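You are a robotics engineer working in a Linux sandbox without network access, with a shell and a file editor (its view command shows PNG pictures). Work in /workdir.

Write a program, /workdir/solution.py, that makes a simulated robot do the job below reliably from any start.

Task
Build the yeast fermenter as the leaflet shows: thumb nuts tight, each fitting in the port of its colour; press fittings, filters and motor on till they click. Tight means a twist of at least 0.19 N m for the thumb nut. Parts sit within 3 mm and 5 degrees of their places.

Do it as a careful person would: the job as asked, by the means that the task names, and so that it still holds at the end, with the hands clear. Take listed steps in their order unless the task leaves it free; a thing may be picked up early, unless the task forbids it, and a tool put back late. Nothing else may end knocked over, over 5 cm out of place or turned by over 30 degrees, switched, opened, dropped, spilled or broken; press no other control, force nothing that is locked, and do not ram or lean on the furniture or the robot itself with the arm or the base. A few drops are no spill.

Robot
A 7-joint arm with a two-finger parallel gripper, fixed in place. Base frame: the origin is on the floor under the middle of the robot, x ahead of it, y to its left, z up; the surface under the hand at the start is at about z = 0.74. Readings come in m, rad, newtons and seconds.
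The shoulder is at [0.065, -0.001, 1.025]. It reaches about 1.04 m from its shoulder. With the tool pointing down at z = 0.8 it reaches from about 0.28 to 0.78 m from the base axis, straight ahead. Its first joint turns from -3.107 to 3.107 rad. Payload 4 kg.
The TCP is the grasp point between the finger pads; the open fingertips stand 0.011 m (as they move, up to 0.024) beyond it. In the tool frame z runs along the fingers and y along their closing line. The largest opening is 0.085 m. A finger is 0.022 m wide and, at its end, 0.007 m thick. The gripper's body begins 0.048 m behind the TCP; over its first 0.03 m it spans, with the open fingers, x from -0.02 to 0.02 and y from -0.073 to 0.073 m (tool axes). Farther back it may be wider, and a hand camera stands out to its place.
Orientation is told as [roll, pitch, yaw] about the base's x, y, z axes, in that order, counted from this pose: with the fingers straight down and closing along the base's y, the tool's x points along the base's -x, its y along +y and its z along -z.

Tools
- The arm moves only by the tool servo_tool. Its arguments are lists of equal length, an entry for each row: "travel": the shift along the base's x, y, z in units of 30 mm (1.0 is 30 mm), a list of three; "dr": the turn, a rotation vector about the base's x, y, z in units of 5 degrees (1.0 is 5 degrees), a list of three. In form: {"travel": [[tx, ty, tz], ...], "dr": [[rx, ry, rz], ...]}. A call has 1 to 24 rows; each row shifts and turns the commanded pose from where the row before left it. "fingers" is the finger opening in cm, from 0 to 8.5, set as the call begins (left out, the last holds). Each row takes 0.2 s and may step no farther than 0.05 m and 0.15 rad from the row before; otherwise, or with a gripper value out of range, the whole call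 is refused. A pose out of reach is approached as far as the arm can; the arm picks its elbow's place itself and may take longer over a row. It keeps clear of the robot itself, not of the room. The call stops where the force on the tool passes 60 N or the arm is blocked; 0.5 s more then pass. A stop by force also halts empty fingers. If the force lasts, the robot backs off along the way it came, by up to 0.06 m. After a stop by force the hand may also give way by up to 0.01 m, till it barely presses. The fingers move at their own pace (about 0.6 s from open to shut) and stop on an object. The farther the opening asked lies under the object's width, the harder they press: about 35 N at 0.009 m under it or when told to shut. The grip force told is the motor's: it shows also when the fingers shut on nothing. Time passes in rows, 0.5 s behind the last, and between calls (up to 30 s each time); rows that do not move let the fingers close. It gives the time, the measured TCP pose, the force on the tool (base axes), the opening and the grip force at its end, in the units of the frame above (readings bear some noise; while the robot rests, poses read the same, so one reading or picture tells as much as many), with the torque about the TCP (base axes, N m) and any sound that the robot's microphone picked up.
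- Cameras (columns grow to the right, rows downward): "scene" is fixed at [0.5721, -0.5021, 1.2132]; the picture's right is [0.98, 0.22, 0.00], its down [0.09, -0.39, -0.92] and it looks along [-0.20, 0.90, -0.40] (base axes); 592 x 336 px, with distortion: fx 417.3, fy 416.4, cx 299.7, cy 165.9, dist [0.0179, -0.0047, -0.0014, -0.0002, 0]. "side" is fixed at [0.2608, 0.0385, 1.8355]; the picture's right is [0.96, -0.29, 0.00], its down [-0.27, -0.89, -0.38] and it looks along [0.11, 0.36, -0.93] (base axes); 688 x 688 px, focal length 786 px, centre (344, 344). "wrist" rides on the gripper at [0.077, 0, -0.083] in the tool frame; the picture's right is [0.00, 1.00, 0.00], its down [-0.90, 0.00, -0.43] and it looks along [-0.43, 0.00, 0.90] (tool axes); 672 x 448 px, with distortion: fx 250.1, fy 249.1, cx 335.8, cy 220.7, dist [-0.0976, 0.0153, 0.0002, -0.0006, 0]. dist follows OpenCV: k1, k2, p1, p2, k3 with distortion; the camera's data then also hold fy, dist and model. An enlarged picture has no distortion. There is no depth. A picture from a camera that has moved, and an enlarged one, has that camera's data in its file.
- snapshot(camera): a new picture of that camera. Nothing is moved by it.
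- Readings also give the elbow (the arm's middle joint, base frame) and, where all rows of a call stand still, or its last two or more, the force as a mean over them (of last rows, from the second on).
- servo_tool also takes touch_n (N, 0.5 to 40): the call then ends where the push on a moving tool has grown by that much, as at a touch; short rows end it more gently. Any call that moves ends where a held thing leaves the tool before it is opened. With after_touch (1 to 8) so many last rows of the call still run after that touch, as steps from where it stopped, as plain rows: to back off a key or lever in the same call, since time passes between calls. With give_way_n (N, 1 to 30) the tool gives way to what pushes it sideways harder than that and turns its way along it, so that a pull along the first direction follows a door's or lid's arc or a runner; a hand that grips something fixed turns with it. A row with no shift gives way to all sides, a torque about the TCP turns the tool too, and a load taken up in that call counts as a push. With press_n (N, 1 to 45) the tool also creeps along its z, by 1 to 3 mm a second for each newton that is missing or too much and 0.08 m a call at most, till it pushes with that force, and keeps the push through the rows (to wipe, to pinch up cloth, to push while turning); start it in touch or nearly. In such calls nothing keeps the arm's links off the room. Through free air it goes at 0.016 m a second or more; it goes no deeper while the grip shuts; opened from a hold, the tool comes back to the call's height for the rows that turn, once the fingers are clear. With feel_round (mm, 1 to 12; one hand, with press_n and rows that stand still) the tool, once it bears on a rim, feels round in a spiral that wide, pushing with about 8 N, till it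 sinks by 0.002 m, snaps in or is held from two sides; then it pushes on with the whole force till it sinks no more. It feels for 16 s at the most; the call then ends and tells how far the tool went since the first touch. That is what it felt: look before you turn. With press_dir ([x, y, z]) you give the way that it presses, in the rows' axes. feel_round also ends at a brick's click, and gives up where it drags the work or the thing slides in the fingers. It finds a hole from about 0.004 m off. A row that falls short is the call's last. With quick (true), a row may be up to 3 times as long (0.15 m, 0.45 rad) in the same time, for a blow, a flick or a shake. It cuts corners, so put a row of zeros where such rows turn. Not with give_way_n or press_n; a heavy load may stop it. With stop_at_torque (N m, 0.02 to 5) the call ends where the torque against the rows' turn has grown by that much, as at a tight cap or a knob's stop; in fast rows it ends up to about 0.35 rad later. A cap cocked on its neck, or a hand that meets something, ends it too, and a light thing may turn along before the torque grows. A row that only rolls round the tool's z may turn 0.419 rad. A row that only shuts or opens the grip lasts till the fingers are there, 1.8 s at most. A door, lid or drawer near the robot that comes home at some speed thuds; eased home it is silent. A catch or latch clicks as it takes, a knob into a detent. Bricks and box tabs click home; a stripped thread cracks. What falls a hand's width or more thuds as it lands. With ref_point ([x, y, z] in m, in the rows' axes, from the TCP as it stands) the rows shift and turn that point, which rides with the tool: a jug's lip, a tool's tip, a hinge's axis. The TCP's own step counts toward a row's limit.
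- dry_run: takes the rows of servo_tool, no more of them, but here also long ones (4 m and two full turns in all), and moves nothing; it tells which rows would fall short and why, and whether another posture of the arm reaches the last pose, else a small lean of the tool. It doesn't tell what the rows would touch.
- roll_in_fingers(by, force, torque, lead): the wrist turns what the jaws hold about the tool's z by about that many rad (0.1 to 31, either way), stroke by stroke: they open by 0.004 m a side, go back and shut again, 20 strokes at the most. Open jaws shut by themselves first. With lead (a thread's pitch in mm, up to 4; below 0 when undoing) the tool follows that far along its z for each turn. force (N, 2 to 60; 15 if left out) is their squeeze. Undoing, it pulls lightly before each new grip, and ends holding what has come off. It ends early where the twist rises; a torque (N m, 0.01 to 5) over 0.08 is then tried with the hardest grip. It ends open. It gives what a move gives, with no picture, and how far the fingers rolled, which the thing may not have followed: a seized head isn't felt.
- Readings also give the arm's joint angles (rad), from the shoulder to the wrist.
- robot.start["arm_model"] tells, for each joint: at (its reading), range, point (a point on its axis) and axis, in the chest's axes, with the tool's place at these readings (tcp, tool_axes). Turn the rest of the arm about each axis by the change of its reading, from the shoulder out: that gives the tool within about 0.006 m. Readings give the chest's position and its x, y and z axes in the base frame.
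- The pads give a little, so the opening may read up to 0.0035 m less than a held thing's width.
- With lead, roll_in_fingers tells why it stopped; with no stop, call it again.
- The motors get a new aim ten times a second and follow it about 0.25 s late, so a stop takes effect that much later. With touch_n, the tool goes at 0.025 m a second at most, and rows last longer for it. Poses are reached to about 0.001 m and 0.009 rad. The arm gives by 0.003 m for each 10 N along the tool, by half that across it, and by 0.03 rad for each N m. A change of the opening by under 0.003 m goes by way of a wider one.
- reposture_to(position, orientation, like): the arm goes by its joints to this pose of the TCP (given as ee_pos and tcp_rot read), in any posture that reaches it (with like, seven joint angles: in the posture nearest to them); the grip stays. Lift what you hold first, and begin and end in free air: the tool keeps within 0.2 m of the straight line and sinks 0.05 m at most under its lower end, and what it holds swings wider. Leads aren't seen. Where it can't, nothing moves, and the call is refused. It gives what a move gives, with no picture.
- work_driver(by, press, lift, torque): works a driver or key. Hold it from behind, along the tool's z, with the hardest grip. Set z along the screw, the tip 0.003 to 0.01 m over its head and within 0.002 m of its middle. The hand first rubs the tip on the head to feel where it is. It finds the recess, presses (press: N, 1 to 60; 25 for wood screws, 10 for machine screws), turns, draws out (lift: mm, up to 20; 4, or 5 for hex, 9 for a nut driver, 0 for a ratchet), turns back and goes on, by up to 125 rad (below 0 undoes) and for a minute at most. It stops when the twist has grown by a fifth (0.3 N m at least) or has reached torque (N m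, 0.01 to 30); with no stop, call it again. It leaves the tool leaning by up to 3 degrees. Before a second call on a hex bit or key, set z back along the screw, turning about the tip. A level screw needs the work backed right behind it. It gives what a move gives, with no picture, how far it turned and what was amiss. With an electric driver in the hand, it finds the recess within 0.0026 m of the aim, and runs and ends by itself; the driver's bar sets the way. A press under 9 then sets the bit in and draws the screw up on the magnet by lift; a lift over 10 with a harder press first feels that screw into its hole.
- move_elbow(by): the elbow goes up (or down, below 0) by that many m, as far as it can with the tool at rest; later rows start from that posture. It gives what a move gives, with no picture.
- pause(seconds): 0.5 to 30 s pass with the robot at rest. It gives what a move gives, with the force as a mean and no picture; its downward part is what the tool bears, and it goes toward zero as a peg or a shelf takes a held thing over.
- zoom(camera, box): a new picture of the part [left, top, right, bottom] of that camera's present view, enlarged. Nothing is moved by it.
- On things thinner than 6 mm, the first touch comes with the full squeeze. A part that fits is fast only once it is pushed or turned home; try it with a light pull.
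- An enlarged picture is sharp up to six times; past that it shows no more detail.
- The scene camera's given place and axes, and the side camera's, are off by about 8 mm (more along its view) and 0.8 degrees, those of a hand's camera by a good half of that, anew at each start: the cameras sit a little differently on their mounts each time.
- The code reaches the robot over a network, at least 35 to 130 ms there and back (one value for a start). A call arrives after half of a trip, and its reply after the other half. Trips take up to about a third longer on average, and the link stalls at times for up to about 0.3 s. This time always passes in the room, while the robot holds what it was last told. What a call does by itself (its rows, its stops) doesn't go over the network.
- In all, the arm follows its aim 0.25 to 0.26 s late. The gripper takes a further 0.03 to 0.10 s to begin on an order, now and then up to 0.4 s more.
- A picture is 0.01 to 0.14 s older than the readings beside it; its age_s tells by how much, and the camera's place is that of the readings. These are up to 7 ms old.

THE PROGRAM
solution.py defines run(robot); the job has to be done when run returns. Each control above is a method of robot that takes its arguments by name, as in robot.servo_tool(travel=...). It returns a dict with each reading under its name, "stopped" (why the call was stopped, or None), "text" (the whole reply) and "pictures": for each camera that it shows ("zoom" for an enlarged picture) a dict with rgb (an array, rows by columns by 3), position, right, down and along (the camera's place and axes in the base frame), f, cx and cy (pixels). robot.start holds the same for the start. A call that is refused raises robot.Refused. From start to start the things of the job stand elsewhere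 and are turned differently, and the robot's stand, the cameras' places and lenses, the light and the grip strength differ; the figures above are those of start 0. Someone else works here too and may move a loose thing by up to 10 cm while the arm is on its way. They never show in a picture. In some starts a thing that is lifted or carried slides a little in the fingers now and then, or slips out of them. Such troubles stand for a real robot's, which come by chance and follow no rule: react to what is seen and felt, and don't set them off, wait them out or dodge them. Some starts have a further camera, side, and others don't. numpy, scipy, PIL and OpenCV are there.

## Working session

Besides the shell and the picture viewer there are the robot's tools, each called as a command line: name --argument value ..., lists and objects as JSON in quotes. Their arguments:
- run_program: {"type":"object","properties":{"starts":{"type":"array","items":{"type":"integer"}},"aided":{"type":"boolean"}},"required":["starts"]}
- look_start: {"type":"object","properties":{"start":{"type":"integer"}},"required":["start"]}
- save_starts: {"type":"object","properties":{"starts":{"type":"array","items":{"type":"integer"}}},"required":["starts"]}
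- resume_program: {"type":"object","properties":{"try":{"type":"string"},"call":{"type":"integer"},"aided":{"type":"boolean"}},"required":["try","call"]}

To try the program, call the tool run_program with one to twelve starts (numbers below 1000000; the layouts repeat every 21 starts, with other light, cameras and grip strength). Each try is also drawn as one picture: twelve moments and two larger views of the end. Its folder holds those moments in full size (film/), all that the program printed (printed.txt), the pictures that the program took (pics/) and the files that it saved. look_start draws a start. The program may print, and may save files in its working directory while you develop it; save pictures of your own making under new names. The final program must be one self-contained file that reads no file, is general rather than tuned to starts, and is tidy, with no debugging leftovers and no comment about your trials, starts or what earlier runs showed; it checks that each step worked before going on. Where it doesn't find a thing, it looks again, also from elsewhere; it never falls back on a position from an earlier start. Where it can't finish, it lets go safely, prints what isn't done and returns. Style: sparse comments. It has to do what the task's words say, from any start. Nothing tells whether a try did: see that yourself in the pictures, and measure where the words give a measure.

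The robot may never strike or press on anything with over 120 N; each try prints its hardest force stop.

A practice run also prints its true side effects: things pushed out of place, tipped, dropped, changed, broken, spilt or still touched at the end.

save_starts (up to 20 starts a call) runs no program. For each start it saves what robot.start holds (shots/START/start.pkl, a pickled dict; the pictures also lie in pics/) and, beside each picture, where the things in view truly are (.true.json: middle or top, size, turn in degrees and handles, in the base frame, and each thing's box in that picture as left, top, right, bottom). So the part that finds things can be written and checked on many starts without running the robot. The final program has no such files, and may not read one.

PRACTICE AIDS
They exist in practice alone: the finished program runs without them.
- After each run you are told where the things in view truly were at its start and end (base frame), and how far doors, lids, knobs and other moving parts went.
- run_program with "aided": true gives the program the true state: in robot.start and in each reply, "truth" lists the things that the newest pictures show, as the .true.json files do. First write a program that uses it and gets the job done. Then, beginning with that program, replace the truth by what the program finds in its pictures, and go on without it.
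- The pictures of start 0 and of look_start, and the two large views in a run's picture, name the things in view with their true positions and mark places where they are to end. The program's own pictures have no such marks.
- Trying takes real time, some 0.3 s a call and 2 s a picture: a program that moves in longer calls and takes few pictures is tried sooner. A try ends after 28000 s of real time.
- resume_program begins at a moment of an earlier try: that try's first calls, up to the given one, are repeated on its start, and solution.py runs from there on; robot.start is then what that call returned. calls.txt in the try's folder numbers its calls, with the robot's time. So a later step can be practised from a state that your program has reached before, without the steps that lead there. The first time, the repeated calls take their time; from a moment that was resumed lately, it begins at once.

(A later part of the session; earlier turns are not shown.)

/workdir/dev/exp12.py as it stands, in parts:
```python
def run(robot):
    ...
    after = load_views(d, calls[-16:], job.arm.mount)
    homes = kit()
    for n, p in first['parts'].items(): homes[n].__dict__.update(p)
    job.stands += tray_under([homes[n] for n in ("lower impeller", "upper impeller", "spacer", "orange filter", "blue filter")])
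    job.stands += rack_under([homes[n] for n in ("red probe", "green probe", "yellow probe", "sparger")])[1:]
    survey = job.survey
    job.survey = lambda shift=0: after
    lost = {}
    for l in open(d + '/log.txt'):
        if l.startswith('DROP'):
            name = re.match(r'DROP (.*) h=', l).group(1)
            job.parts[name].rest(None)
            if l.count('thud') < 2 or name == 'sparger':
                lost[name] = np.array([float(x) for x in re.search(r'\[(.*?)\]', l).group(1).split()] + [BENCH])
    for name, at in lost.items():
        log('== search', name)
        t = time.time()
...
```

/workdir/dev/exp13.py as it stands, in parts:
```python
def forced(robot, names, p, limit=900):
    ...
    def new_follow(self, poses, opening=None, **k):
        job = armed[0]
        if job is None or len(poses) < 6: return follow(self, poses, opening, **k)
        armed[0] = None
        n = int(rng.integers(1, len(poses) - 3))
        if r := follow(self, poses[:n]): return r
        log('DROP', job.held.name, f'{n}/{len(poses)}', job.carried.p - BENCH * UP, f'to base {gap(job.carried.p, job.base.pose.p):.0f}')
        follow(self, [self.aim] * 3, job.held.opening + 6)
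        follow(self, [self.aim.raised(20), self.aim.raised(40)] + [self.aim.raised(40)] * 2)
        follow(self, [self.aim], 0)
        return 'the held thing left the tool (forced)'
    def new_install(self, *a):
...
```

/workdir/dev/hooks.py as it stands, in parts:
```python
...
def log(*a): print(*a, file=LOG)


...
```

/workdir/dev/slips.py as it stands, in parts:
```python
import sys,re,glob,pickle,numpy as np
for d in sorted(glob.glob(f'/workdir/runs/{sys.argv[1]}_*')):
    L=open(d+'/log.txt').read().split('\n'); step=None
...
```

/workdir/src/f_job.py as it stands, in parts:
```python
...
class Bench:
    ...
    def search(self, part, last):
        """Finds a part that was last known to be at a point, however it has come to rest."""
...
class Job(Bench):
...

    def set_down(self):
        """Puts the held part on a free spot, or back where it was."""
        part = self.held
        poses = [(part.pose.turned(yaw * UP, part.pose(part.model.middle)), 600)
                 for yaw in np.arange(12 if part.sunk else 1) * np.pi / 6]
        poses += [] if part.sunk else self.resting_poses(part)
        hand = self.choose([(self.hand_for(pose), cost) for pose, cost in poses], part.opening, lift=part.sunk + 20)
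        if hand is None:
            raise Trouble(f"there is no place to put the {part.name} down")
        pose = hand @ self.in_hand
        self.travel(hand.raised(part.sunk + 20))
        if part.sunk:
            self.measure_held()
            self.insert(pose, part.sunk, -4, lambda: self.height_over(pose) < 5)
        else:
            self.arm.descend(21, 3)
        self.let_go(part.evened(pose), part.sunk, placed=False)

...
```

run_program --starts '[1,2,3,9,12,0,4,6,7,8]' --aided true

```text
start 1: the program ran to its end; ended at 1555 s after 763 calls; force stops 1, the hardest at 63 N; side effects: none; picture: runs/022_start1/film.png
truly, at the start (base frame, m): stirrer shaft middle [0.462, -0.113, 0.811], turned -69.0 degrees; impeller middle [0.358, -0.106, 0.755], turned -88.0 degrees; impeller middle [0.36, -0.186, 0.755], turned -88.0 degrees; spacer sleeve middle [0.362, -0.246, 0.762], turned -88.0 degrees; glass cylinder middle [0.585, 0.28, 0.8], turned -90.0 degrees; baffle cage middle [0.608, 0.469, 0.79], turned -13.0 degrees; rim gasket middle [0.353, 0.457, 0.746], turned 58.0 degrees; head plate middle [0.373, 0.261, 0.754], turned -86.0 degrees; thumb nut middle [0.306, 0.022, 0.748], turned 24.0 degrees; thumb nut middle [0.348, -0.028, 0.748], turned 156.0 degrees; thumb nut middle [0.361, 0.112, 0.748], turned -157.0 degrees; acidity probe middle [0.658, -0.188, 0.829], turned -112.0 degrees; oxygen probe middle [0.639, -0.234, 0.829], turned -112.0 degrees; temperature probe middle [0.621, -0.28, 0.829], turned -112.0 degrees; sparger tube middle [0.602, -0.327, 0.829], turned -112.0 degrees; condenser middle [0.481, -0.165, 0.792], turned -69.0 degrees
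truly, at the end (base frame, m): stirrer shaft middle [0.5, 0.06, 0.837], turned -48.0 degrees; impeller middle [0.5, 0.059, 0.853], turned -47.0 degrees; impeller middle [0.5, 0.06, 0.811], turned -21.0 degrees; spacer sleeve middle [0.5, 0.06, 0.832], turned -13.0 degrees; glass cylinder middle [0.5, 0.061, 0.822], turned -104.0 degrees; baffle cage middle [0.46, -0.065, 0.804], turned 88.0 degrees; rim gasket middle [0.5, 0.061, 0.879], turned 70.0 degrees; head plate middle [0.511, 0.059, 0.899], turned -90.0 degrees; thumb nut middle [0.372, 0.121, 0.748], turned 13.0 degrees; thumb nut middle [0.467, 0.13, 0.907], turned -158.0 degrees; thumb nut middle [0.577, 0.06, 0.907], turned 164.0 degrees; acidity probe middle [0.658, -0.188, 0.829], turned -112.0 degrees; oxygen probe middle [0.639, -0.234, 0.829], turned -112.0 degrees; temperature probe middle [0.621, -0.28, 0.829], turned -112.0 degrees; sparger tube middle [0.602, -0.327, 0.829], turned -112.0 degrees; condenser middle [0.482, -0.166, 0.792], turned -69.0 degrees
END 3026s cpu 542 ['FAILED nut 3', 'FAILED cage', '#54 the shaft has left the fingers', '#141 the arm stopped on its way: None']

start 2: the program ran to its end; ended at 2342 s after 1285 calls; force stops 4, the hardest at 68 N; side effects: ferm base was pushed out of place; picture: runs/022_start2/film.png
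truly, at the start (base frame, m): stirrer shaft middle [0.542, 0.279, 0.811], turned -37.0 degrees; impeller middle [0.466, 0.202, 0.755], turned -45.0 degrees; impeller middle [0.523, 0.146, 0.755], turned -45.0 degrees; spacer sleeve middle [0.565, 0.103, 0.762], turned -45.0 degrees; glass cylinder middle [0.345, 0.643, 0.8], turned 135.0 degrees; baffle cage middle [0.223, 0.733, 0.79], turned -56.0 degrees; rim gasket middle [0.069, 0.622, 0.746], turned -46.0 degrees; head plate middle [0.223, 0.485, 0.754], turned -39.0 degrees; thumb nut middle [0.378, 0.154, 0.748], turned 79.0 degrees; thumb nut middle [0.373, 0.543, 0.748], turned 50.0 degrees; thumb nut middle [0.381, 0.236, 0.748], turned -78.0 degrees; acidity probe middle [0.624, 0.366, 0.829], turned -44.0 degrees; oxygen probe middle [0.66, 0.331, 0.829], turned -44.0 degrees; temperature probe middle [0.696, 0.296, 0.829], turned -44.0 degrees; sparger tube middle [0.731, 0.261, 0.829], turned -44.0 degrees; condenser middle [0.586, 0.246, 0.792], turned -37.0 degrees
truly, at the end (base frame, m): stirrer shaft middle [0.248, 0.335, 0.746], turned 63.0 degrees; impeller middle [0.475, 0.23, 0.763], turned -50.0 degrees; impeller middle [0.557, 0.399, 0.747], turned 107.0 degrees; spacer sleeve middle [0.522, 0.223, 0.747], turned -56.0 degrees; glass cylinder middle [0.467, 0.413, 0.814], turned 85.0 degrees; baffle cage middle [0.223, 0.733, 0.79], turned -56.0 degrees; rim gasket middle [0.069, 0.622, 0.746], turned -46.0 degrees; head plate middle [0.153, 0.504, 0.754], turned -40.0 degrees; thumb nut middle [0.378, 0.154, 0.748], turned 79.0 degrees; thumb nut middle [0.373, 0.543, 0.748], turned 50.0 degrees; thumb nut middle [0.389, 0.213, 0.748], turned -132.0 degrees; acidity probe middle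 [0.624, 0.366, 0.829], turned -44.0 degrees; oxygen probe middle [0.66, 0.331, 0.829], turned -44.0 degrees; temperature probe middle [0.696, 0.296, 0.829], turned -44.0 degrees; sparger tube middle [0.731, 0.261, 0.829], turned -44.0 degrees; condenser middle [0.586, 0.246, 0.792], turned -37.0 degrees
GAVE UP at glass 3631s cpu 630 ['FAILED upper impeller', 'FAILED spacer', 'FAILED lower impeller', 'FAILED shaft']

start 3: the program ran to its end; ended at 1015 s after 476 calls; force stops 0; side effects: none; picture: runs/022_start3/film.png
truly, at the start (base frame, m): stirrer shaft middle [0.461, 0.245, 0.811], turned -46.0 degrees; impeller middle [0.35, 0.211, 0.755], turned -56.0 degrees; impeller middle [0.395, 0.145, 0.755], turned -56.0 degrees; spacer sleeve middle [0.429, 0.096, 0.762], turned -56.0 degrees; glass cylinder middle [0.239, 0.625, 0.8], turned -123.0 degrees; baffle cage middle [0.07, 0.691, 0.79], turned -122.0 degrees; rim gasket middle [-0.093, 0.596, 0.746], turned 88.0 degrees; head plate middle [0.122, 0.504, 0.754], turned -45.0 degrees; thumb nut middle [0.293, 0.285, 0.748], turned 146.0 degrees; thumb nut middle [0.189, 0.375, 0.748], turned -175.0 degrees; thumb nut middle [0.111, 0.355, 0.748], turned -134.0 degrees; acidity probe middle [0.562, 0.348, 0.829], turned -45.0 degrees; oxygen probe middle [0.598, 0.312, 0.829], turned -45.0 degrees; temperature probe middle [0.633, 0.277, 0.829], turned -45.0 degrees; sparger tube middle [0.669, 0.242, 0.829], turned -45.0 degrees; condenser middle [0.499, 0.206, 0.792], turned -46.0 degrees
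truly, at the end (base frame, m): stirrer shaft middle [0.347, 0.431, 0.837], turned -15.0 degrees; impeller middle [0.347, 0.431, 0.811], turned 15.0 degrees; spacer sleeve middle [0.347, 0.431, 0.832], turned 19.0 degrees; glass cylinder middle [0.346, 0.433, 0.822], turned -154.0 degrees; baffle cage middle [0.347, 0.432, 0.82], turned 135.0 degrees; rim gasket middle [0.347, 0.432, 0.879], turned 9.0 degrees; head plate middle [0.356, 0.439, 0.899], turned -45.0 degrees; thumb nut middle [0.305, 0.336, 0.748], turned -174.0 degrees; thumb nut middle [0.401, 0.486, 0.907], turned 158.0 degrees; thumb nut middle [0.301, 0.358, 0.77], turned -96.0 degrees; acidity probe middle [0.562, 0.348, 0.829], turned -45.0 degrees; oxygen probe middle [0.598, 0.312, 0.829], turned -45.0 degrees; temperature probe middle [0.633, 0.277, 0.829], turned -45.0 degrees; sparger tube middle [0.669, 0.242, 0.829], turned -45.0 degrees; condenser middle [0.499, 0.206, 0.792], turned -46.0 degrees; port stopper middle [0.515, 0.275, 0.76], turned -176.0 degrees
END 1864s cpu 298 ['FAILED nut 3', 'FAILED nut 2', '#72 the arm stopped on its way: None', '#194 the arm stopped on its way: None']

start 9: the program ran to its end; ended at 1856 s after 995 calls; force stops 0; side effects: none; picture: runs/022_start9/film.png
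truly, at the start (base frame, m): stirrer shaft middle [0.457, -0.134, 0.811], turned -97.0 degrees; impeller middle [0.365, -0.115, 0.755], turned -90.0 degrees; impeller middle [0.365, -0.195, 0.755], turned -90.0 degrees; spacer sleeve middle [0.365, -0.255, 0.762], turned -90.0 degrees; glass cylinder middle [0.603, 0.269, 0.8], turned 55.0 degrees; baffle cage middle [0.511, 0.471, 0.79], turned 64.0 degrees; rim gasket middle [0.345, 0.438, 0.746], turned -91.0 degrees; head plate middle [0.403, 0.255, 0.754], turned -92.0 degrees; thumb nut middle [0.274, 0.19, 0.748], turned -44.0 degrees; thumb nut middle [0.365, 0.05, 0.748], turned -53.0 degrees; thumb nut middle [0.373, -0.013, 0.748], turned -105.0 degrees; acidity probe middle [0.581, -0.096, 0.829], turned -62.0 degrees; oxygen probe middle [0.605, -0.14, 0.829], turned -62.0 degrees; temperature probe middle [0.629, -0.184, 0.829], turned -62.0 degrees; sparger tube middle [0.653, -0.228, 0.829], turned -62.0 degrees; condenser middle [0.45, -0.188, 0.792], turned -97.0 degrees
truly, at the end (base frame, m): stirrer shaft middle [0.497, 0.06, 0.817], turned -60.0 degrees; impeller middle [0.414, -0.046, 0.747], turned -67.0 degrees; impeller middle [0.471, -0.048, 0.747], turned 107.0 degrees; spacer sleeve middle [0.418, -0.131, 0.754], turned -75.0 degrees; glass cylinder middle [0.5, 0.06, 0.822], turned 11.0 degrees; baffle cage middle [0.498, 0.059, 0.82], turned 89.0 degrees; rim gasket middle [0.501, 0.059, 0.879], turned -168.0 degrees; head plate middle [0.41, 0.267, 0.754], turned 91.0 degrees; thumb nut middle [0.274, 0.19, 0.748], turned -44.0 degrees; thumb nut middle [0.365, 0.05, 0.748], turned -53.0 degrees; thumb nut middle [0.373, -0.013, 0.748], turned -105.0 degrees; acidity probe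 middle [0.581, -0.096, 0.829], turned -62.0 degrees; oxygen probe middle [0.605, -0.14, 0.829], turned -62.0 degrees; temperature probe middle [0.629, -0.184, 0.829], turned -62.0 degrees; sparger tube middle [0.653, -0.228, 0.829], turned -62.0 degrees; condenser middle [0.45, -0.188, 0.792], turned -97.0 degrees
GAVE UP at head plate 3106s cpu 514 ['FAILED upper impeller', 'FAILED spacer', 'FAILED lower impeller', 'FAILED shaft']

start 12: the program ran to its end; ended at 2665 s after 1370 calls; force stops 0; side effects: none; picture: runs/022_start12/film.png
truly, at the start (base frame, m): stirrer shaft middle [0.466, -0.041, 0.811], turned -85.0 degrees; impeller middle [0.383, -0.08, 0.755], turned -100.0 degrees; impeller middle [0.369, -0.159, 0.755], turned -100.0 degrees; spacer sleeve middle [0.359, -0.218, 0.762], turned -100.0 degrees; glass cylinder middle [0.564, 0.32, 0.8], turned 15.0 degrees; baffle cage middle [0.611, 0.5, 0.79], turned 124.0 degrees; rim gasket middle [0.397, 0.508, 0.746], turned -158.0 degrees; head plate middle [0.351, 0.316, 0.754], turned -99.0 degrees; thumb nut middle [0.314, 0.164, 0.748], turned -165.0 degrees; thumb nut middle [0.308, 0.049, 0.748], turned -107.0 degrees; thumb nut middle [0.31, 0.116, 0.748], turned -93.0 degrees; acidity probe middle [0.566, -0.072, 0.829], turned -93.0 degrees; oxygen probe middle [0.564, -0.122, 0.829], turned -93.0 degrees; temperature probe middle [0.562, -0.172, 0.829], turned -93.0 degrees; sparger tube middle [0.56, -0.222, 0.829], turned -93.0 degrees; condenser middle [0.471, -0.096, 0.792], turned -85.0 degrees
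truly, at the end (base frame, m): stirrer shaft middle [0.487, 0.305, 0.746], turned 111.0 degrees; impeller middle [0.515, 0.193, 0.769], turned 19.0 degrees; impeller middle [0.499, 0.113, 0.805], turned 30.0 degrees; spacer sleeve middle [0.555, 0.219, 0.747], turned -133.0 degrees; glass cylinder middle [0.5, 0.11, 0.822], turned -18.0 degrees; baffle cage middle [0.5, 0.109, 0.82], turned -179.0 degrees; rim gasket middle [0.499, 0.111, 0.879], turned 145.0 degrees; head plate middle [0.512, 0.11, 0.899], turned -90.0 degrees; thumb nut middle [0.327, 0.198, 0.748], turned -138.0 degrees; thumb nut middle [0.467, 0.04, 0.907], turned -94.0 degrees; thumb nut middle [0.577, 0.11, 0.907], turned -162.0 degrees; acidity probe middle [0.566, -0.072, 0.829], turned -93.0 degrees; oxygen probe middle [0.564, -0.122, 0.829], turned -93.0 degrees; temperature probe middle [0.562, -0.172, 0.829], turned -93.0 degrees; sparger tube middle [0.56, -0.222, 0.829], turned -93.0 degrees; condenser middle [0.471, -0.096, 0.792], turned -85.0 degrees
END 4408s cpu 790 ['FAILED nut 2', 'FAILED upper impeller', 'FAILED spacer', 'FAILED lower impeller']

start 0: the program ran to its end; ended at 823 s after 356 calls; force stops 0; side effects: none; picture: runs/022_start0/film.png
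truly, at the start (base frame, m): stirrer shaft middle [0.497, 0.311, 0.811], turned -17.0 degrees; impeller middle [0.44, 0.197, 0.755], turned -40.0 degrees; impeller middle [0.502, 0.146, 0.755], turned -40.0 degrees; spacer sleeve middle [0.548, 0.108, 0.762], turned -40.0 degrees; glass cylinder middle [0.264, 0.624, 0.8], turned 78.0 degrees; baffle cage middle [0.12, 0.773, 0.79], turned -152.0 degrees; rim gasket middle [-0.019, 0.613, 0.746], turned 8.0 degrees; head plate middle [0.129, 0.486, 0.754], turned -45.0 degrees; thumb nut middle [0.381, 0.279, 0.748], turned 121.0 degrees; thumb nut middle [0.218, 0.37, 0.748], turned -42.0 degrees; thumb nut middle [0.052, 0.401, 0.748], turned -41.0 degrees; acidity probe middle [0.57, 0.494, 0.829], turned -44.0 degrees; oxygen probe middle [0.606, 0.459, 0.829], turned -44.0 degrees; temperature probe middle [0.642, 0.424, 0.829], turned -44.0 degrees; sparger tube middle [0.677, 0.389, 0.829], turned -44.0 degrees; condenser middle [0.549, 0.294, 0.792], turned -17.0 degrees
truly, at the end (base frame, m): stirrer shaft middle [0.347, 0.431, 0.837], turned 12.0 degrees; impeller middle [0.346, 0.432, 0.853], turned -45.0 degrees; impeller middle [0.347, 0.431, 0.811], turned 18.0 degrees; spacer sleeve middle [0.347, 0.432, 0.832], turned 26.0 degrees; glass cylinder middle [0.347, 0.432, 0.822], turned 50.0 degrees; baffle cage middle [0.346, 0.431, 0.82], turned -134.0 degrees; rim gasket middle [0.348, 0.433, 0.879], turned -21.0 degrees; head plate middle [0.355, 0.44, 0.899], turned -45.0 degrees; thumb nut middle [0.354, 0.323, 0.748], turned -45.0 degrees; thumb nut middle [0.401, 0.486, 0.907], turned -159.0 degrees; thumb nut middle [0.373, 0.359, 0.907], turned -86.0 degrees; acidity probe middle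 [0.57, 0.494, 0.829], turned -44.0 degrees; oxygen probe middle [0.606, 0.459, 0.829], turned -44.0 degrees; temperature probe middle [0.642, 0.424, 0.829], turned -44.0 degrees; sparger tube middle [0.677, 0.389, 0.829], turned -44.0 degrees; condenser middle [0.549, 0.294, 0.792], turned -17.0 degrees
CRASH at measuring the head plate ^^^^^^^^^^^^^
  File "solution.py", line 341, in outline
    seen &= ~other.holds(place.inv()(rays)).any(1)
                         ^^^^^^^^^
AttributeError: 'NoneType' object has no attribute 'inv'
 1502s cpu 232 ['FAILED nut 2', '#193 the arm stopped on its way: stopped in row 8: the held thing left the ', '#316 dev time limit', '#318 dev time limit']

start 4: the program ran to its end; ended at 2027 s after 952 calls; force stops 0; side effects: ferm leaflet on the floor; picture: runs/022_start4/film.png
truly, at the start (base frame, m): stirrer shaft middle [0.548, 0.219, 0.811], turned -45.0 degrees; impeller middle [0.46, 0.085, 0.755], turned -43.0 degrees; impeller middle [0.518, 0.031, 0.755], turned -43.0 degrees; spacer sleeve middle [0.562, -0.01, 0.762], turned -43.0 degrees; glass cylinder middle [0.332, 0.566, 0.8], turned -21.0 degrees; baffle cage middle [0.197, 0.666, 0.79], turned -123.0 degrees; rim gasket middle [0.059, 0.502, 0.746], turned 140.0 degrees; head plate middle [0.222, 0.381, 0.754], turned -46.0 degrees; thumb nut middle [0.358, 0.224, 0.748], turned 51.0 degrees; thumb nut middle [0.416, 0.164, 0.748], turned 44.0 degrees; thumb nut middle [0.363, 0.143, 0.748], turned -121.0 degrees; acidity probe middle [0.685, 0.21, 0.829], turned -47.0 degrees; oxygen probe middle [0.719, 0.174, 0.829], turned -47.0 degrees; temperature probe middle [0.753, 0.137, 0.829], turned -47.0 degrees; sparger tube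 middle [0.788, 0.101, 0.829], turned -47.0 degrees; condenser middle [0.587, 0.18, 0.792], turned -45.0 degrees
truly, at the end (base frame, m): stirrer shaft middle [0.453, 0.325, 0.837], turned -30.0 degrees; impeller middle [0.453, 0.325, 0.853], turned 16.0 degrees; impeller middle [0.453, 0.325, 0.811], turned 16.0 degrees; spacer sleeve middle [0.453, 0.325, 0.832], turned 18.0 degrees; glass cylinder middle [0.454, 0.326, 0.822], turned -33.0 degrees; baffle cage middle [0.454, 0.326, 0.82], turned 137.0 degrees; rim gasket middle [0.454, 0.327, 0.879], turned 96.0 degrees; head plate middle [0.462, 0.334, 0.899], turned -44.0 degrees; thumb nut middle [0.381, 0.351, 0.907], turned 97.0 degrees; thumb nut middle [0.507, 0.38, 0.907], turned 63.0 degrees; thumb nut middle [0.48, 0.253, 0.907], turned -110.0 degrees; acidity probe middle [0.631, 0.022, 0.748], turned -119.0 degrees; oxygen probe middle [0.621, 0.205, 0.748], turned -135.0 degrees; temperature probe middle [0.464, 0.364, 0.87], turned -15.0 degrees; sparger tube middle [0.107, 0.287, 0.743], turned 113.0 degrees; condenser middle [0.482, 0.298, 0.923], turned -15.0 degrees
CRASH at blue filter @ Pose((below.model.height - 10) * UP), 10)
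                                      ~~~~~~~~~~~^~~~~~~~~~~~~~~~~~~~~~~~~~~~~~~~~~~~~~
TypeError: unsupported operand type(s) for @: 'NoneType' and 'Pose'
 3798s cpu 821 ['FAILED sparger', 'FAILED plug', 'FAILED red probe', 'FAILED green probe']

start 6: the program ran to its end; ended at 1775 s after 1113 calls; force stops 0; side effects: none; picture: runs/022_start6/film.png
truly, at the start (base frame, m): stirrer shaft middle [0.43, 0.286, 0.811], turned -47.0 degrees; impeller middle [0.305, 0.266, 0.755], turned -54.0 degrees; impeller middle [0.351, 0.201, 0.755], turned -54.0 degrees; spacer sleeve middle [0.386, 0.152, 0.762], turned -54.0 degrees; glass cylinder middle [0.222, 0.641, 0.8], turned 55.0 degrees; baffle cage middle [0.14, 0.766, 0.79], turned 43.0 degrees; rim gasket middle [-0.016, 0.609, 0.746], turned 135.0 degrees; head plate middle [0.119, 0.503, 0.754], turned -39.0 degrees; thumb nut middle [0.092, 0.359, 0.748], turned -86.0 degrees; thumb nut middle [0.231, 0.318, 0.748], turned 151.0 degrees; thumb nut middle [0.193, 0.368, 0.748], turned 83.0 degrees; acidity probe middle [0.632, 0.392, 0.829], turned -76.0 degrees; oxygen probe middle [0.644, 0.343, 0.829], turned -76.0 degrees; temperature probe middle [0.656, 0.295, 0.829], turned -76.0 degrees; sparger tube middle [0.669, 0.246, 0.829], turned -76.0 degrees; condenser middle [0.467, 0.245, 0.792], turned -47.0 degrees
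truly, at the end (base frame, m): stirrer shaft middle [0.354, 0.433, 0.837], turned -26.0 degrees; impeller middle [0.579, -0.076, 0.747], turned -149.0 degrees; impeller middle [0.354, 0.433, 0.811], turned -38.0 degrees; spacer sleeve middle [0.354, 0.433, 0.832], turned 31.0 degrees; glass cylinder middle [0.352, 0.432, 0.822], turned 28.0 degrees; baffle cage middle [0.352, 0.431, 0.82], turned 137.0 degrees; rim gasket middle [0.353, 0.432, 0.879], turned 91.0 degrees; head plate middle [0.117, 0.501, 0.754], turned -39.0 degrees; thumb nut middle [0.092, 0.359, 0.748], turned -86.0 degrees; thumb nut middle [0.231, 0.318, 0.748], turned 151.0 degrees; thumb nut middle [0.193, 0.368, 0.748], turned 83.0 degrees; acidity probe middle [0.632, 0.392, 0.829], turned -76.0 degrees; oxygen probe middle [0.644, 0.343, 0.829], turned -76.0 degrees; temperature probe middle [0.656, 0.295, 0.829], turned -76.0 degrees; sparger tube middle [0.669, 0.246, 0.829], turned -76.0 degrees; condenser middle [0.467, 0.245, 0.792], turned -47.0 degrees
GAVE UP at head plate 3284s cpu 240 ['FAILED upper impeller', '#1 reposture_to was refused: it found no way there; nothing moved', '#105 the upper impeller is not in the fingers as it should be', '#182 the upper impeller could not be measured']

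start 7: the program ran to its end; ended at 1619 s after 856 calls; force stops 0; side effects: none; picture: runs/022_start7/film.png
truly, at the start (base frame, m): stirrer shaft middle [0.154, -0.52, 0.811], turned -127.0 degrees; impeller middle [0.092, -0.407, 0.755], turned -127.0 degrees; impeller middle [0.044, -0.471, 0.755], turned -127.0 degrees; spacer sleeve middle [0.007, -0.519, 0.762], turned -127.0 degrees; glass cylinder middle [0.523, -0.293, 0.8], turned -128.0 degrees; baffle cage middle [0.675, -0.131, 0.79], turned -11.0 degrees; rim gasket middle [0.518, 0.021, 0.746], turned 105.0 degrees; head plate middle [0.375, -0.132, 0.754], turned -144.0 degrees; thumb nut middle [0.397, -0.5, 0.748], turned 169.0 degrees; thumb nut middle [0.255, -0.272, 0.748], turned 107.0 degrees; thumb nut middle [-0.115, -0.508, 0.748], turned -177.0 degrees; acidity probe middle [0.258, -0.57, 0.829], turned -101.0 degrees; oxygen probe middle [0.249, -0.619, 0.829], turned -101.0 degrees; temperature probe middle [0.239, -0.668, 0.829], turned -101.0 degrees; sparger tube middle [0.229, -0.717, 0.829], turned -101.0 degrees; condenser middle [0.121, -0.563, 0.792], turned -127.0 degrees
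truly, at the end (base frame, m): stirrer shaft middle [0.325, -0.382, 0.837], turned -111.0 degrees; impeller middle [0.325, -0.382, 0.853], turned -74.0 degrees; impeller middle [0.325, -0.381, 0.811], turned -75.0 degrees; spacer sleeve middle [0.325, -0.382, 0.832], turned -72.0 degrees; glass cylinder middle [0.325, -0.382, 0.822], turned -141.0 degrees; baffle cage middle [0.326, -0.382, 0.82], turned 46.0 degrees; rim gasket middle [0.324, -0.382, 0.879], turned 77.0 degrees; head plate middle [0.333, -0.39, 0.899], turned -135.0 degrees; thumb nut middle [0.351, -0.309, 0.907], turned -175.0 degrees; thumb nut middle [0.38, -0.436, 0.907], turned 159.0 degrees; thumb nut middle [0.253, -0.409, 0.907], turned -126.0 degrees; acidity probe middle [0.314, -0.344, 0.87], turned -86.0 degrees; oxygen probe middle [0.586, -0.219, 0.748], turned 59.0 degrees; temperature probe middle [0.253, -0.503, 0.747], turned -127.0 degrees; sparger tube middle [0.264, -0.507, 0.752], turned 117.0 degrees; condenser middle [0.297, -0.411, 0.923], turned -97.0 degrees
CRASH at blue filter @ Pose((below.model.height - 10) * UP), 10)
                                      ~~~~~~~~~~~^~~~~~~~~~~~~~~~~~~~~~~~~~~~~~~~~~~~~~
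TypeError: unsupported operand type(s) for @: 'NoneType' and 'Pose'
 2779s cpu 423 ['FAILED orange filter', 'FAILED sparger', 'FAILED green probe', 'FAILED yellow probe']

start 8: the program ran to its end; ended at 2096 s after 954 calls; force stops 0; side effects: none; picture: runs/022_start8/film.png
truly, at the start (base frame, m): stirrer shaft middle [0.491, -0.141, 0.811], turned -79.0 degrees; impeller middle [0.394, -0.11, 0.755], turned -90.0 degrees; impeller middle [0.394, -0.19, 0.755], turned -90.0 degrees; spacer sleeve middle [0.393, -0.25, 0.762], turned -90.0 degrees; glass cylinder middle [0.605, 0.254, 0.8], turned -97.0 degrees; baffle cage middle [0.546, 0.442, 0.79], turned 16.0 degrees; rim gasket middle [0.342, 0.49, 0.746], turned -83.0 degrees; head plate middle [0.378, 0.298, 0.754], turned -85.0 degrees; thumb nut middle [0.323, -0.002, 0.748], turned 92.0 degrees; thumb nut middle [0.327, 0.055, 0.748], turned 8.0 degrees; thumb nut middle [0.633, -0.003, 0.748], turned -120.0 degrees; acidity probe middle [0.674, -0.092, 0.829], turned -103.0 degrees; oxygen probe middle [0.662, -0.14, 0.829], turned -103.0 degrees; temperature probe middle [0.651, -0.189, 0.829], turned -103.0 degrees; sparger tube middle [0.639, -0.238, 0.829], turned -103.0 degrees; condenser middle [0.502, -0.195, 0.792], turned -79.0 degrees
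truly, at the end (base frame, m): stirrer shaft middle [0.5, 0.06, 0.837], turned -45.0 degrees; impeller middle [0.5, 0.06, 0.853], turned -90.0 degrees; impeller middle [0.5, 0.06, 0.811], turned -91.0 degrees; spacer sleeve middle [0.5, 0.06, 0.832], turned 0.0 degrees; glass cylinder middle [0.5, 0.06, 0.822], turned -126.0 degrees; baffle cage middle [0.501, 0.061, 0.82], turned -90.0 degrees; rim gasket middle [0.5, 0.06, 0.879], turned -146.0 degrees; head plate middle [0.511, 0.059, 0.899], turned -90.0 degrees; thumb nut middle [0.577, 0.06, 0.907], turned 155.0 degrees; thumb nut middle [0.467, 0.13, 0.907], turned -36.0 degrees; thumb nut middle [0.633, -0.003, 0.748], turned -120.0 degrees; acidity probe middle [0.63, -0.148, 0.753], turned -19.0 degrees; oxygen probe middle [0.594, -0.044, 0.807], turned -124.0 degrees; temperature probe middle [0.534, 0.079, 0.87], turned -44.0 degrees; sparger tube middle [0.61, -0.167, 0.817], turned -109.0 degrees; condenser middle [0.499, 0.019, 0.923], turned -50.0 degrees
CRASH at blue filter @ Pose((below.model.height - 10) * UP), 10)
                                      ~~~~~~~~~~~^~~~~~~~~~~~~~~~~~~~~~~~~~~~~~~~~~~~~~
TypeError: unsupported operand type(s) for @: 'NoneType' and 'Pose'
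 4161s cpu 1260 ['FAILED orange filter', 'FAILED sparger', 'FAILED plug', 'FAILED red probe']
```

```bash
cd /workdir; cat > dev/story.py <<'E'
import sys,re,glob
# story.py RUN [step-substring] [max lines]
d=glob.glob(f'/workdir/runs/{sys.argv[1]}')[0]; want=sys.argv[2] if len(sys.argv)>2 else ''; mx=int(sys.argv[3]) if len(sys.argv)>3 else 12
steps=[]; n=0
for l in open(d+'/log.txt'):
    l=l.rstrip()
    if m:=re.match(r'  #(\d+)',l): n=int(m.group(1))
    if l.startswith('=='): steps.append([l]); continue
    if not steps: continue
    l=re.sub(r'\s+',' ',l).replace('[ ','[').replace(' ]',']')
    l=re.sub(r'(\d)\.\d*(?=[ \]])',r'\1',l) if not l.startswith(' inspect') else l
    name=steps[-1][0].split(None,2)[2]
    l=l.replace('the '+name,'it').replace(name,'')
    if l.startswith('TROUBLE'): steps[-1].append(f'#{n}!'+l[8:].replace('the arm stopped on its way:','WAY').replace('the held thing left the tool','LEFT')[:70])
    elif l.startswith(' inspect'):
        m=re.search(r'@(\d+).*(True|False) merit=(\S+).*?(lean=\d+)?( az=\S+)? ?(err=.*)?$',l)
        e=re.sub(r'(\d)\.\d*',r'\1',m.group(6) or '')
        steps[-1].append(f"{'I+' if m.group(2)=='True' else 'i-'}{m.group(1)}:{m.group(3)[:4]}"+(f" {m.group(4)} {e}" if m.group(2)=='True' or re.search(r'err=\[-?\d -?\d ',e) else ''))
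    elif l.startswith(('DROP','FAILED',' pick',' set_down')): steps[-1].append(l.strip().replace(' None',''))
for s in steps:
    if want in s[0] and any('!' in x for x in s): print(s[0][3:],'::',' | '.join(s[1:mx+1]),'...FAILED' if 'FAILED' in s[-1] and len(s)>mx+1 else '')
E
for s in 1 2 3; do echo "--- $s"; python3 dev/story.py 022_start$s "" 11 | cut -c1-520; done
```

```text
--- 1
48 shaft :: #54!it has left the fingers | pick  slant=0 tilt=0 
130 upper impeller :: pick  slant=0 tilt=0 | DROP  6/20 [416 -36 67] to base 127 | #141!WAY None | I+175:1.24 lean=0 err=[0 0 0] ttilt=0 | pick  slant=0 tilt=0 
208 cage :: pick  slant=0 tilt=0 | DROP  27/31 [502 64 171] to base 5 | #220!WAY None | #226!WAY stopped in row 4: the force on the tool passed its limit at 63 N ( | i-259:0.70 | i-265:0.77 | i-271:0.94 | i-277:0.76 | i-284:0.59 | i-290:0.76 | i-297:0.60 ...FAILED
370 gasket :: pick  slant=0 tilt=0 | DROP  13/29 [436 233 84] to base 184 | #380!WAY None | I+414:2.87 lean=8 err=[0 0 0] ttilt=8 | pick  slant=0 tilt=8 | #421!WAY stopped in row 1: LEFT; the commanded pose is now the measured one | I+454:2.93 lean=9 err=[-0 0 0] ttilt=8 | pick  slant=0 tilt=9 
472 head plate :: pick  slant=0 tilt=0 | #480!WAY stopped in row 7: LEFT; the commanded pose is now the measured one | I+514:1.53 lean=0 err=[-0 0 0] ttilt=0 | pick  slant=0 tilt=0 
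528 nut 1 :: pick  slant=0 tilt=0 | DROP  2/23 [361 111 44] to base 148 | #538!WAY None | I+574:1.52 lean=0 err=[0 0 0] ttilt=0 | pick  slant=0 tilt=0 
604 nut 3 :: pick  slant=5 tilt=5 | DROP  8/17 [396 3 113] to base 118 | #614!WAY None | i-647:0.59 | i-656:0.54 | i-665:1.01 | #666!WAY stopped in row 3: LEFT; the commanded pose is now the measured one | i-701:1.04 lean=0 err=[-0 -0 -6] ttilt=180 | i-710:0.56 | i-719:0.56 | i-729:0.66 ...FAILED
--- 2
46 shaft :: pick  slant=0 tilt=0 | DROP  17/21 [456 391 69] to base 6 | #56!WAY None | #64!it is not in its place | i-104:0.92 | I+110:1.31 lean=105 err=[-0 -0 0] ttilt=105 | pick  slant=90 tilt=15 | #117!it cannot be set in its place with this grip | set_down | #124!WAY stopped in row 20: the force on the tool passed its limit at 60 N  | I+191:1.25 lean=92 err=[1 3 0] ttilt=92 ...FAILED
389 lower impeller :: #390!WAY stopped in row 16: the force on the tool passed its limit at 68 N  | pick  slant=0 tilt=0 | DROP  4/23 [462 256 47] to base 140 | #404!WAY None | i-458:0.75 lean=23 err=[0 0 -3] ttilt=35 | i-468:0.41 | i-478:0.39 | i-488:0.45 | i-498:0.49 | i-508:0.49 | i-518:0.52 ...FAILED
530 spacer :: pick  slant=0 tilt=0 | DROP  6/28 [530 195 44] to base 215 | #547!WAY None | i-600:0.76 | #603!servo_tool was refused: row 1 steps farther than a row can; nothing mo | i-656:0.83 | #659!servo_tool was refused: row 1 steps farther than a row can; nothing mo | i-712:0.94 | #715!servo_tool was refused: row 1 steps farther than a row can; nothing mo | i-767:0.92 | #770!servo_tool was refused: row 1 steps farther than a row can; nothing mo ...FAILED
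876 upper impeller :: pick  slant=0 tilt=0 | #904!it is not in its place | #917!it is not in its place | i-969:0.57 | #971!servo_tool was refused: row 1 steps farther than a row can; nothing mo | #983!it is not in its place | i-1034:0.91 lean=23 err=[0 -0 -1] ttilt=32 | #1037!servo_tool was refused: row 1 steps farther than a row can; nothing mo | #1049!it is not in its place | i-1100:0.39 | i-1110:0.39 ...FAILED
1164 glass :: pick  slant=0 tilt=1 | #1182!it has left the fingers | #1194!it is not in its place | I+1245:1.42 lean=92 err=[-14 345 -11] ttilt=16 | #1252!the fingers missed it | #1262!the fingers missed it | #1272!the fingers missed it | #1276!there is no way to reach it | #1279!there is no way to reach it | #1281!there is no way to reach it | #1283!there is no way to reach it 
--- 3
61 lower impeller :: pick  slant=0 tilt=0 | DROP  4/23 [385 204 38] to base 230 | #72!WAY None | I+104:1.36 lean=0 err=[0 -0 -0] ttilt=0 | pick  slant=0 tilt=0 
184 gasket :: pick  slant=0 tilt=0 | DROP  2/32 [-60 584 14] to base 434 | #194!WAY None | I+228:2.21 lean=0 err=[-0 -0 0] ttilt=0 | pick  slant=0 tilt=0 
270 nut 2 :: pick  slant=0 tilt=0 | DROP  6/18 [289 319 120] to base 125 | #280!WAY None | i-313:0.97 lean=1 err=[-0 -0 1] ttilt=0 | i-322:0.81 lean=1 err=[-0 -0 0] ttilt=0 | i-332:0.90 | i-338:1.00 | i-344:0.84 | i-352:0.34 | i-360:0.59 | i-367:0.67 ...FAILED
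404 nut 3 :: pick  slant=0 tilt=0 | DROP  15/22 [301 357 175] to base 86 | #414!WAY None | i-453:0.74 lean=2 err=[-0 0 1] ttilt=0 | I+460:1.26 lean=0 err=[-0 0 0] ttilt=0 | #459!there is no way to reach it | #462!there is no way to reach it | #464!there is no way to reach it | #466!there is no way to reach it | #468!there is no way to reach it | #470!there is no way to reach it ...FAILED
```

```bash
cd /workdir; sed -i 's/^    if l.startswith(.TROUBLE.): /    if l.startswith("TROUBLE") and "way: None" in l: continue\n    if l.startswith("TROUBLE"): /; s/any(.!. in x for x in s)/any("!" in x or "DROP" in x for x in s)/; s/elif l.startswith((.DROP.,/elif l.startswith(" pick") and "slant=0" in l: continue\n    elif l.startswith(("DROP",/' dev/story.py; sed -i "s/\[:70\])/.replace('; the commanded pose is now the measured one','').replace('stopped in ','').replace('the force on the tool passed its limit','FORCE')[:48])/" dev/story.py; for s in 9 12 0 4 6 7 8; do echo "--- $s"; python3 dev/story.py 022_start$s "" 8 | cut -c1-400; done
```

```text
--- 9
56 shaft :: DROP  13/23 [488 15 166] to base 46 | i-98:1.00 | i-104:0.63 | i-134:0.94 | i-142:0.51 | i-150:0.66 | i-160:0.46 | i-170:0.58 ...FAILED
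279 lower impeller :: DROP  14/33 [441 -52 173] to base 127 | I+328:1.27 lean=0 err=[-0 -0 0] ttilt=0 | I+363:1.21 lean=0 err=[-0 -0 0] ttilt=0 | I+402:1.26 lean=0 err=[-0 -0 0] ttilt=0 | #404!it could not be measured | I+445:1.26 lean=0 err=[-0 -0 0] ttilt=0 | I+480:1.30 lean=0 err=[-0 -0 0] ttilt=0 | I+515:1.25 lean=0 err=[-0 -0 0] ttilt=0 ...FAILED
530 spacer :: DROP  8/29 [418 -131 57] to base 208 | I+574:1.44 lean=0 err=[0 0 0] ttilt=0 | #573!there is no way to reach it | #576!there is no way to reach it | #578!there is no way to reach it | #580!there is no way to reach it | #582!there is no way to reach it | #584!there is no way to reach it ...FAILED
588 upper impeller :: DROP  6/29 [415 -46 73] to base 135 | I+635:1.40 lean=0 err=[0 -0 0] ttilt=0 | #642!the fingers met something on their way to it | #649!the fingers met something on their way to it | #656!the fingers met something on their way to it | #663!the fingers met something on their way to it | #671!the fingers met something on their way to it | #679!the fingers met something on their
706 cage :: DROP  2/28 [508 436 16] to base 377 | I+748:1.39 lean=0 err=[0 0 0] ttilt=0 
787 head plate :: DROP  14/22 [457 138 171] to base 89 | i-829:0.43 | i-835:0.44 | i-842:0.31 | i-848:0.22 lean=16 err=[0 2 -8] ttilt=180 | i-857:0.29 | i-863:0.24 | i-870:0.28 
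--- 12
50 shaft :: DROP  17/21 [498 104 69] to base 6 | #68!it is not in its place | I+105:1.32 lean=104 err=[1 0 -0] ttilt=105 | #104!there is no way to reach it | #107!there is no way to reach it | #109!there is no way to reach it | #111!there is no way to reach it | #113!there is no way to reach it ...FAILED
119 lower impeller :: DROP  10/33 [436 -20 88] to base 146 | I+163:1.35 lean=0 err=[0 0 0] ttilt=180 | I+195:1.30 lean=0 err=[0 0 0] ttilt=180 | I+227:1.26 lean=0 err=[0 0 0] ttilt=180 | #228!it could not be measured | I+261:1.31 lean=0 err=[0 0 0] ttilt=180 | I+293:1.30 lean=0 err=[0 0 0] ttilt=180 | I+325:1.19 lean=0 err=[0 0 0] ttilt=180 ...FAILED
371 spacer :: DROP  15/29 [445 -14 148] to base 136 | i-415:0.97 | I+424:1.46 lean=0 err=[-0 0 -0] ttilt=0 | #445!it is not in its place | #454!it is not in its place | i-492:1.02 | i-501:0.46 | i-509:0.99 ...FAILED
614 upper impeller :: I+654:1.22 lean=0 err=[0 0 -0] ttilt=0 | DROP  28/34 [496 110 118] to base 4 | #673!it is not in its place | I+710:1.18 lean=0 err=[0 0 0] ttilt=180 | I+742:1.25 lean=0 err=[0 0 0] ttilt=180 | #762!it is not in its place | #771!it is not in its place | i-806:0.31 ...FAILED
853 glass :: #909!it does not go down | set_down | pick  slant=1 tilt=1 
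947 cage :: DROP  2/29 [602 475 15] to base 379 | I+989:1.60 lean=0 err=[0 -0 0] ttilt=0 
1054 nut 1 :: DROP  2/23 [324 117 27] to base 175 | I+1100:1.42 lean=0 err=[-0 0 0] ttilt=0 
1116 nut 2 :: pick  slant=1 tilt=0 | DROP  2/17 [342 166 21] to base 168 | i-1163:0.51 | i-1170:0.68 | i-1180:0.85 | i-1190:0.84 | i-1198:0.59 | i-1208:0.58 ...FAILED
1309 nut 3 :: pick  slant=5 tilt=5 | DROP  4/17 [356 44 45] to base 158 | I+1353:1.54 lean=0 err=[-0 -0 0] ttilt=0 
--- 0
185 nut 2 :: #193!WAY row 8: LEFT | i-226:1.14 lean=1 err=[-0 0 -5] ttilt=180 | i-235:0.47 | i-242:0.74 | i-251:0.56 | i-258:0.83 | i-268:0.71 | i-276:0.56 ...FAILED
--- 4
243 green probe :: pick  slant=5 tilt=5 | DROP  6/19 [643 226 168] to base 215 | I+285:1.55 lean=88 err=[-0 0 0] ttilt=88 | #284!there is no way to reach it | #287!there is no way to reach it | #289!there is no way to reach it | #291!there is no way to reach it | #293!there is no way to reach it ...FAILED
299 red probe :: DROP  2/20 [655 222 137] to base 228 | i-343:0.18 | i-349:0.50 lean=86 err=[-7 -6 22] ttilt=0 | i-355:0.30 | i-361:0.27 | i-368:0.40 | i-374:0.26 | i-380:0.30 ...FAILED
434 plug :: i-479:0.12 | i-487:0.19 | i-494:0.85 | i-501:0.57 | i-508:0.00 | i-515:0.56 | i-524:0.10 | i-530:0.00 ...FAILED
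608 sparger :: pick  slant=18 tilt=18 | DROP  23/30 [451 335 230] to base 10 | i-650:0.30 | i-658:0.25 | i-666:0.17 | i-673:0.30 | i-681:0.22 | i-687:0.21 ...FAILED
735 orange filter :: #737!servo_tool was refused: row 1 steps farther than | #741!servo_tool was refused: row 1 steps farther than | #745!servo_tool was refused: row 1 steps farther than | DROP  9/29 [578 60 64] to base 294 | I+792:1.28 lean=91  | pick  slant=90 tilt=1 | #799!it cannot be set in its place with this grip | set_down 
--- 6
0 finding the parts :: #1!reposture_to was refused: it found no way there; 
91 upper impeller :: #103!it is not in the fingers as it should be | set_down | I+145:1.29 lean=0 err=[0 -0 0] ttilt=0 | I+180:1.33 lean=0 err=[0 -0 0] ttilt=0 | #181!it could not be measured | I+218:1.36 lean=0 err=[-0 -0 0] ttilt=0 | I+255:1.29 lean=0 err=[0 -0 0] ttilt=0 | I+292:1.29 lean=0 err=[0 -0 0] ttilt=0 ...FAILED
373 glass :: #418!it does not go down | set_down 
449 cage :: pick  slant=10 tilt=10 | #496!it does not go down | set_down | #554!it does not go down | set_down | #615!it does not go down | set_down 
680 head plate :: #728!it does not go down | set_down | #786!it does not go down | set_down | #839!it does not go down | set_down | #892!it does not go down | set_down 
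--- 7
234 yellow probe :: pick  slant=5 tilt=5 | DROP  8/20 [296 -542 167] to base 163 | I+276:1.35 lean=90 err=[0 0 -0] ttilt=90 | #275!there is no way to reach it | #278!there is no way to reach it | #280!there is no way to reach it | #282!there is no way to reach it | #284!there is no way to reach it ...FAILED
290 green probe :: DROP  9/16 [314 -474 168] to base 93 | i-333:0.99 lean=85 err=[1 -1 -8] ttilt=93 | I+339:1.52 lean=93 err=[-0 -0 -0] ttilt=93 | pick  slant=120 tilt=27 | #346!it cannot be set in its place with this grip | set_down | pick  slant=34 tilt=54 | #376!it cannot be set in its place with this grip ...FAILED
458 sparger :: pick  slant=18 tilt=18 | DROP  12/26 [310 -489 158] to base 108 | i-526:0.93 lean=89 err=[0 -0 -4] ttilt=92 | i-538:0.76 lean=89 err=[1 -2 -3] ttilt=92 | i-550:0.77 lean=91 err=[1 -2 -2] ttilt=92 | i-562:0.30 | i-576:0.37 | i-589:0.79 lean=92 err=[1 -2 -3] ttilt=92 ...FAILED
639 orange filter :: DROP  2/29 [-54 -594 52] to base 436 | I+704:1.17 lean=91  | #714!the fingers missed it | #726!the fingers missed it | #738!the fingers missed it | #750!the fingers missed it | #762!the fingers missed it | #774!the fingers missed it ...FAILED
--- 8
196 nut 3 :: #201!the fingers met something on their way to it | #209!the fingers met something on their way to it | #217!the fingers met something on their way to it | #225!the fingers met something on their way to it | #233!the fingers met something on their way to it | #241!the fingers met something on their way to it | #249!the fingers met something on their way to it | #257!the fingers met so
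277 green probe :: DROP  7/16 [593 -43 168] to base 140 | i-321:0.24 | i-328:0.26 | i-334:0.36 | i-343:0.28 | i-349:0.27 | i-355:0.33 | i-361:0.34 ...FAILED
417 red probe :: DROP  2/19 [649 -72 136] to base 199 | i-460:0.29 | i-466:0.30 | i-473:0.25 | i-479:0.32 | i-485:0.26 | i-491:0.36 | i-497:0.35 ...FAILED
582 plug :: DROP  12/23 [482 -66 123] to base 128 | I+629:1.41 lean=90  | #628!there is no way to reach it | #631!there is no way to reach it | #633!there is no way to reach it | #635!there is no way to reach it | #637!there is no way to reach it | #639!there is no way to reach it ...FAILED
657 sparger :: DROP  4/26 [610 -167 137] to base 254 | i-703:0.56 | i-711:0.30 | i-719:0.28 | i-725:0.33 | i-731:0.34 | i-737:0.33 | i-743:0.30 ...FAILED
801 orange filter :: DROP  24/28 [498 10 237] to base 50 | #820!it is not in its place | i-853:0.99 | i-861:0.44 | i-869:0.27 | i-879:0.19 | i-888:0.19 | i-895:0.18 ...FAILED
```

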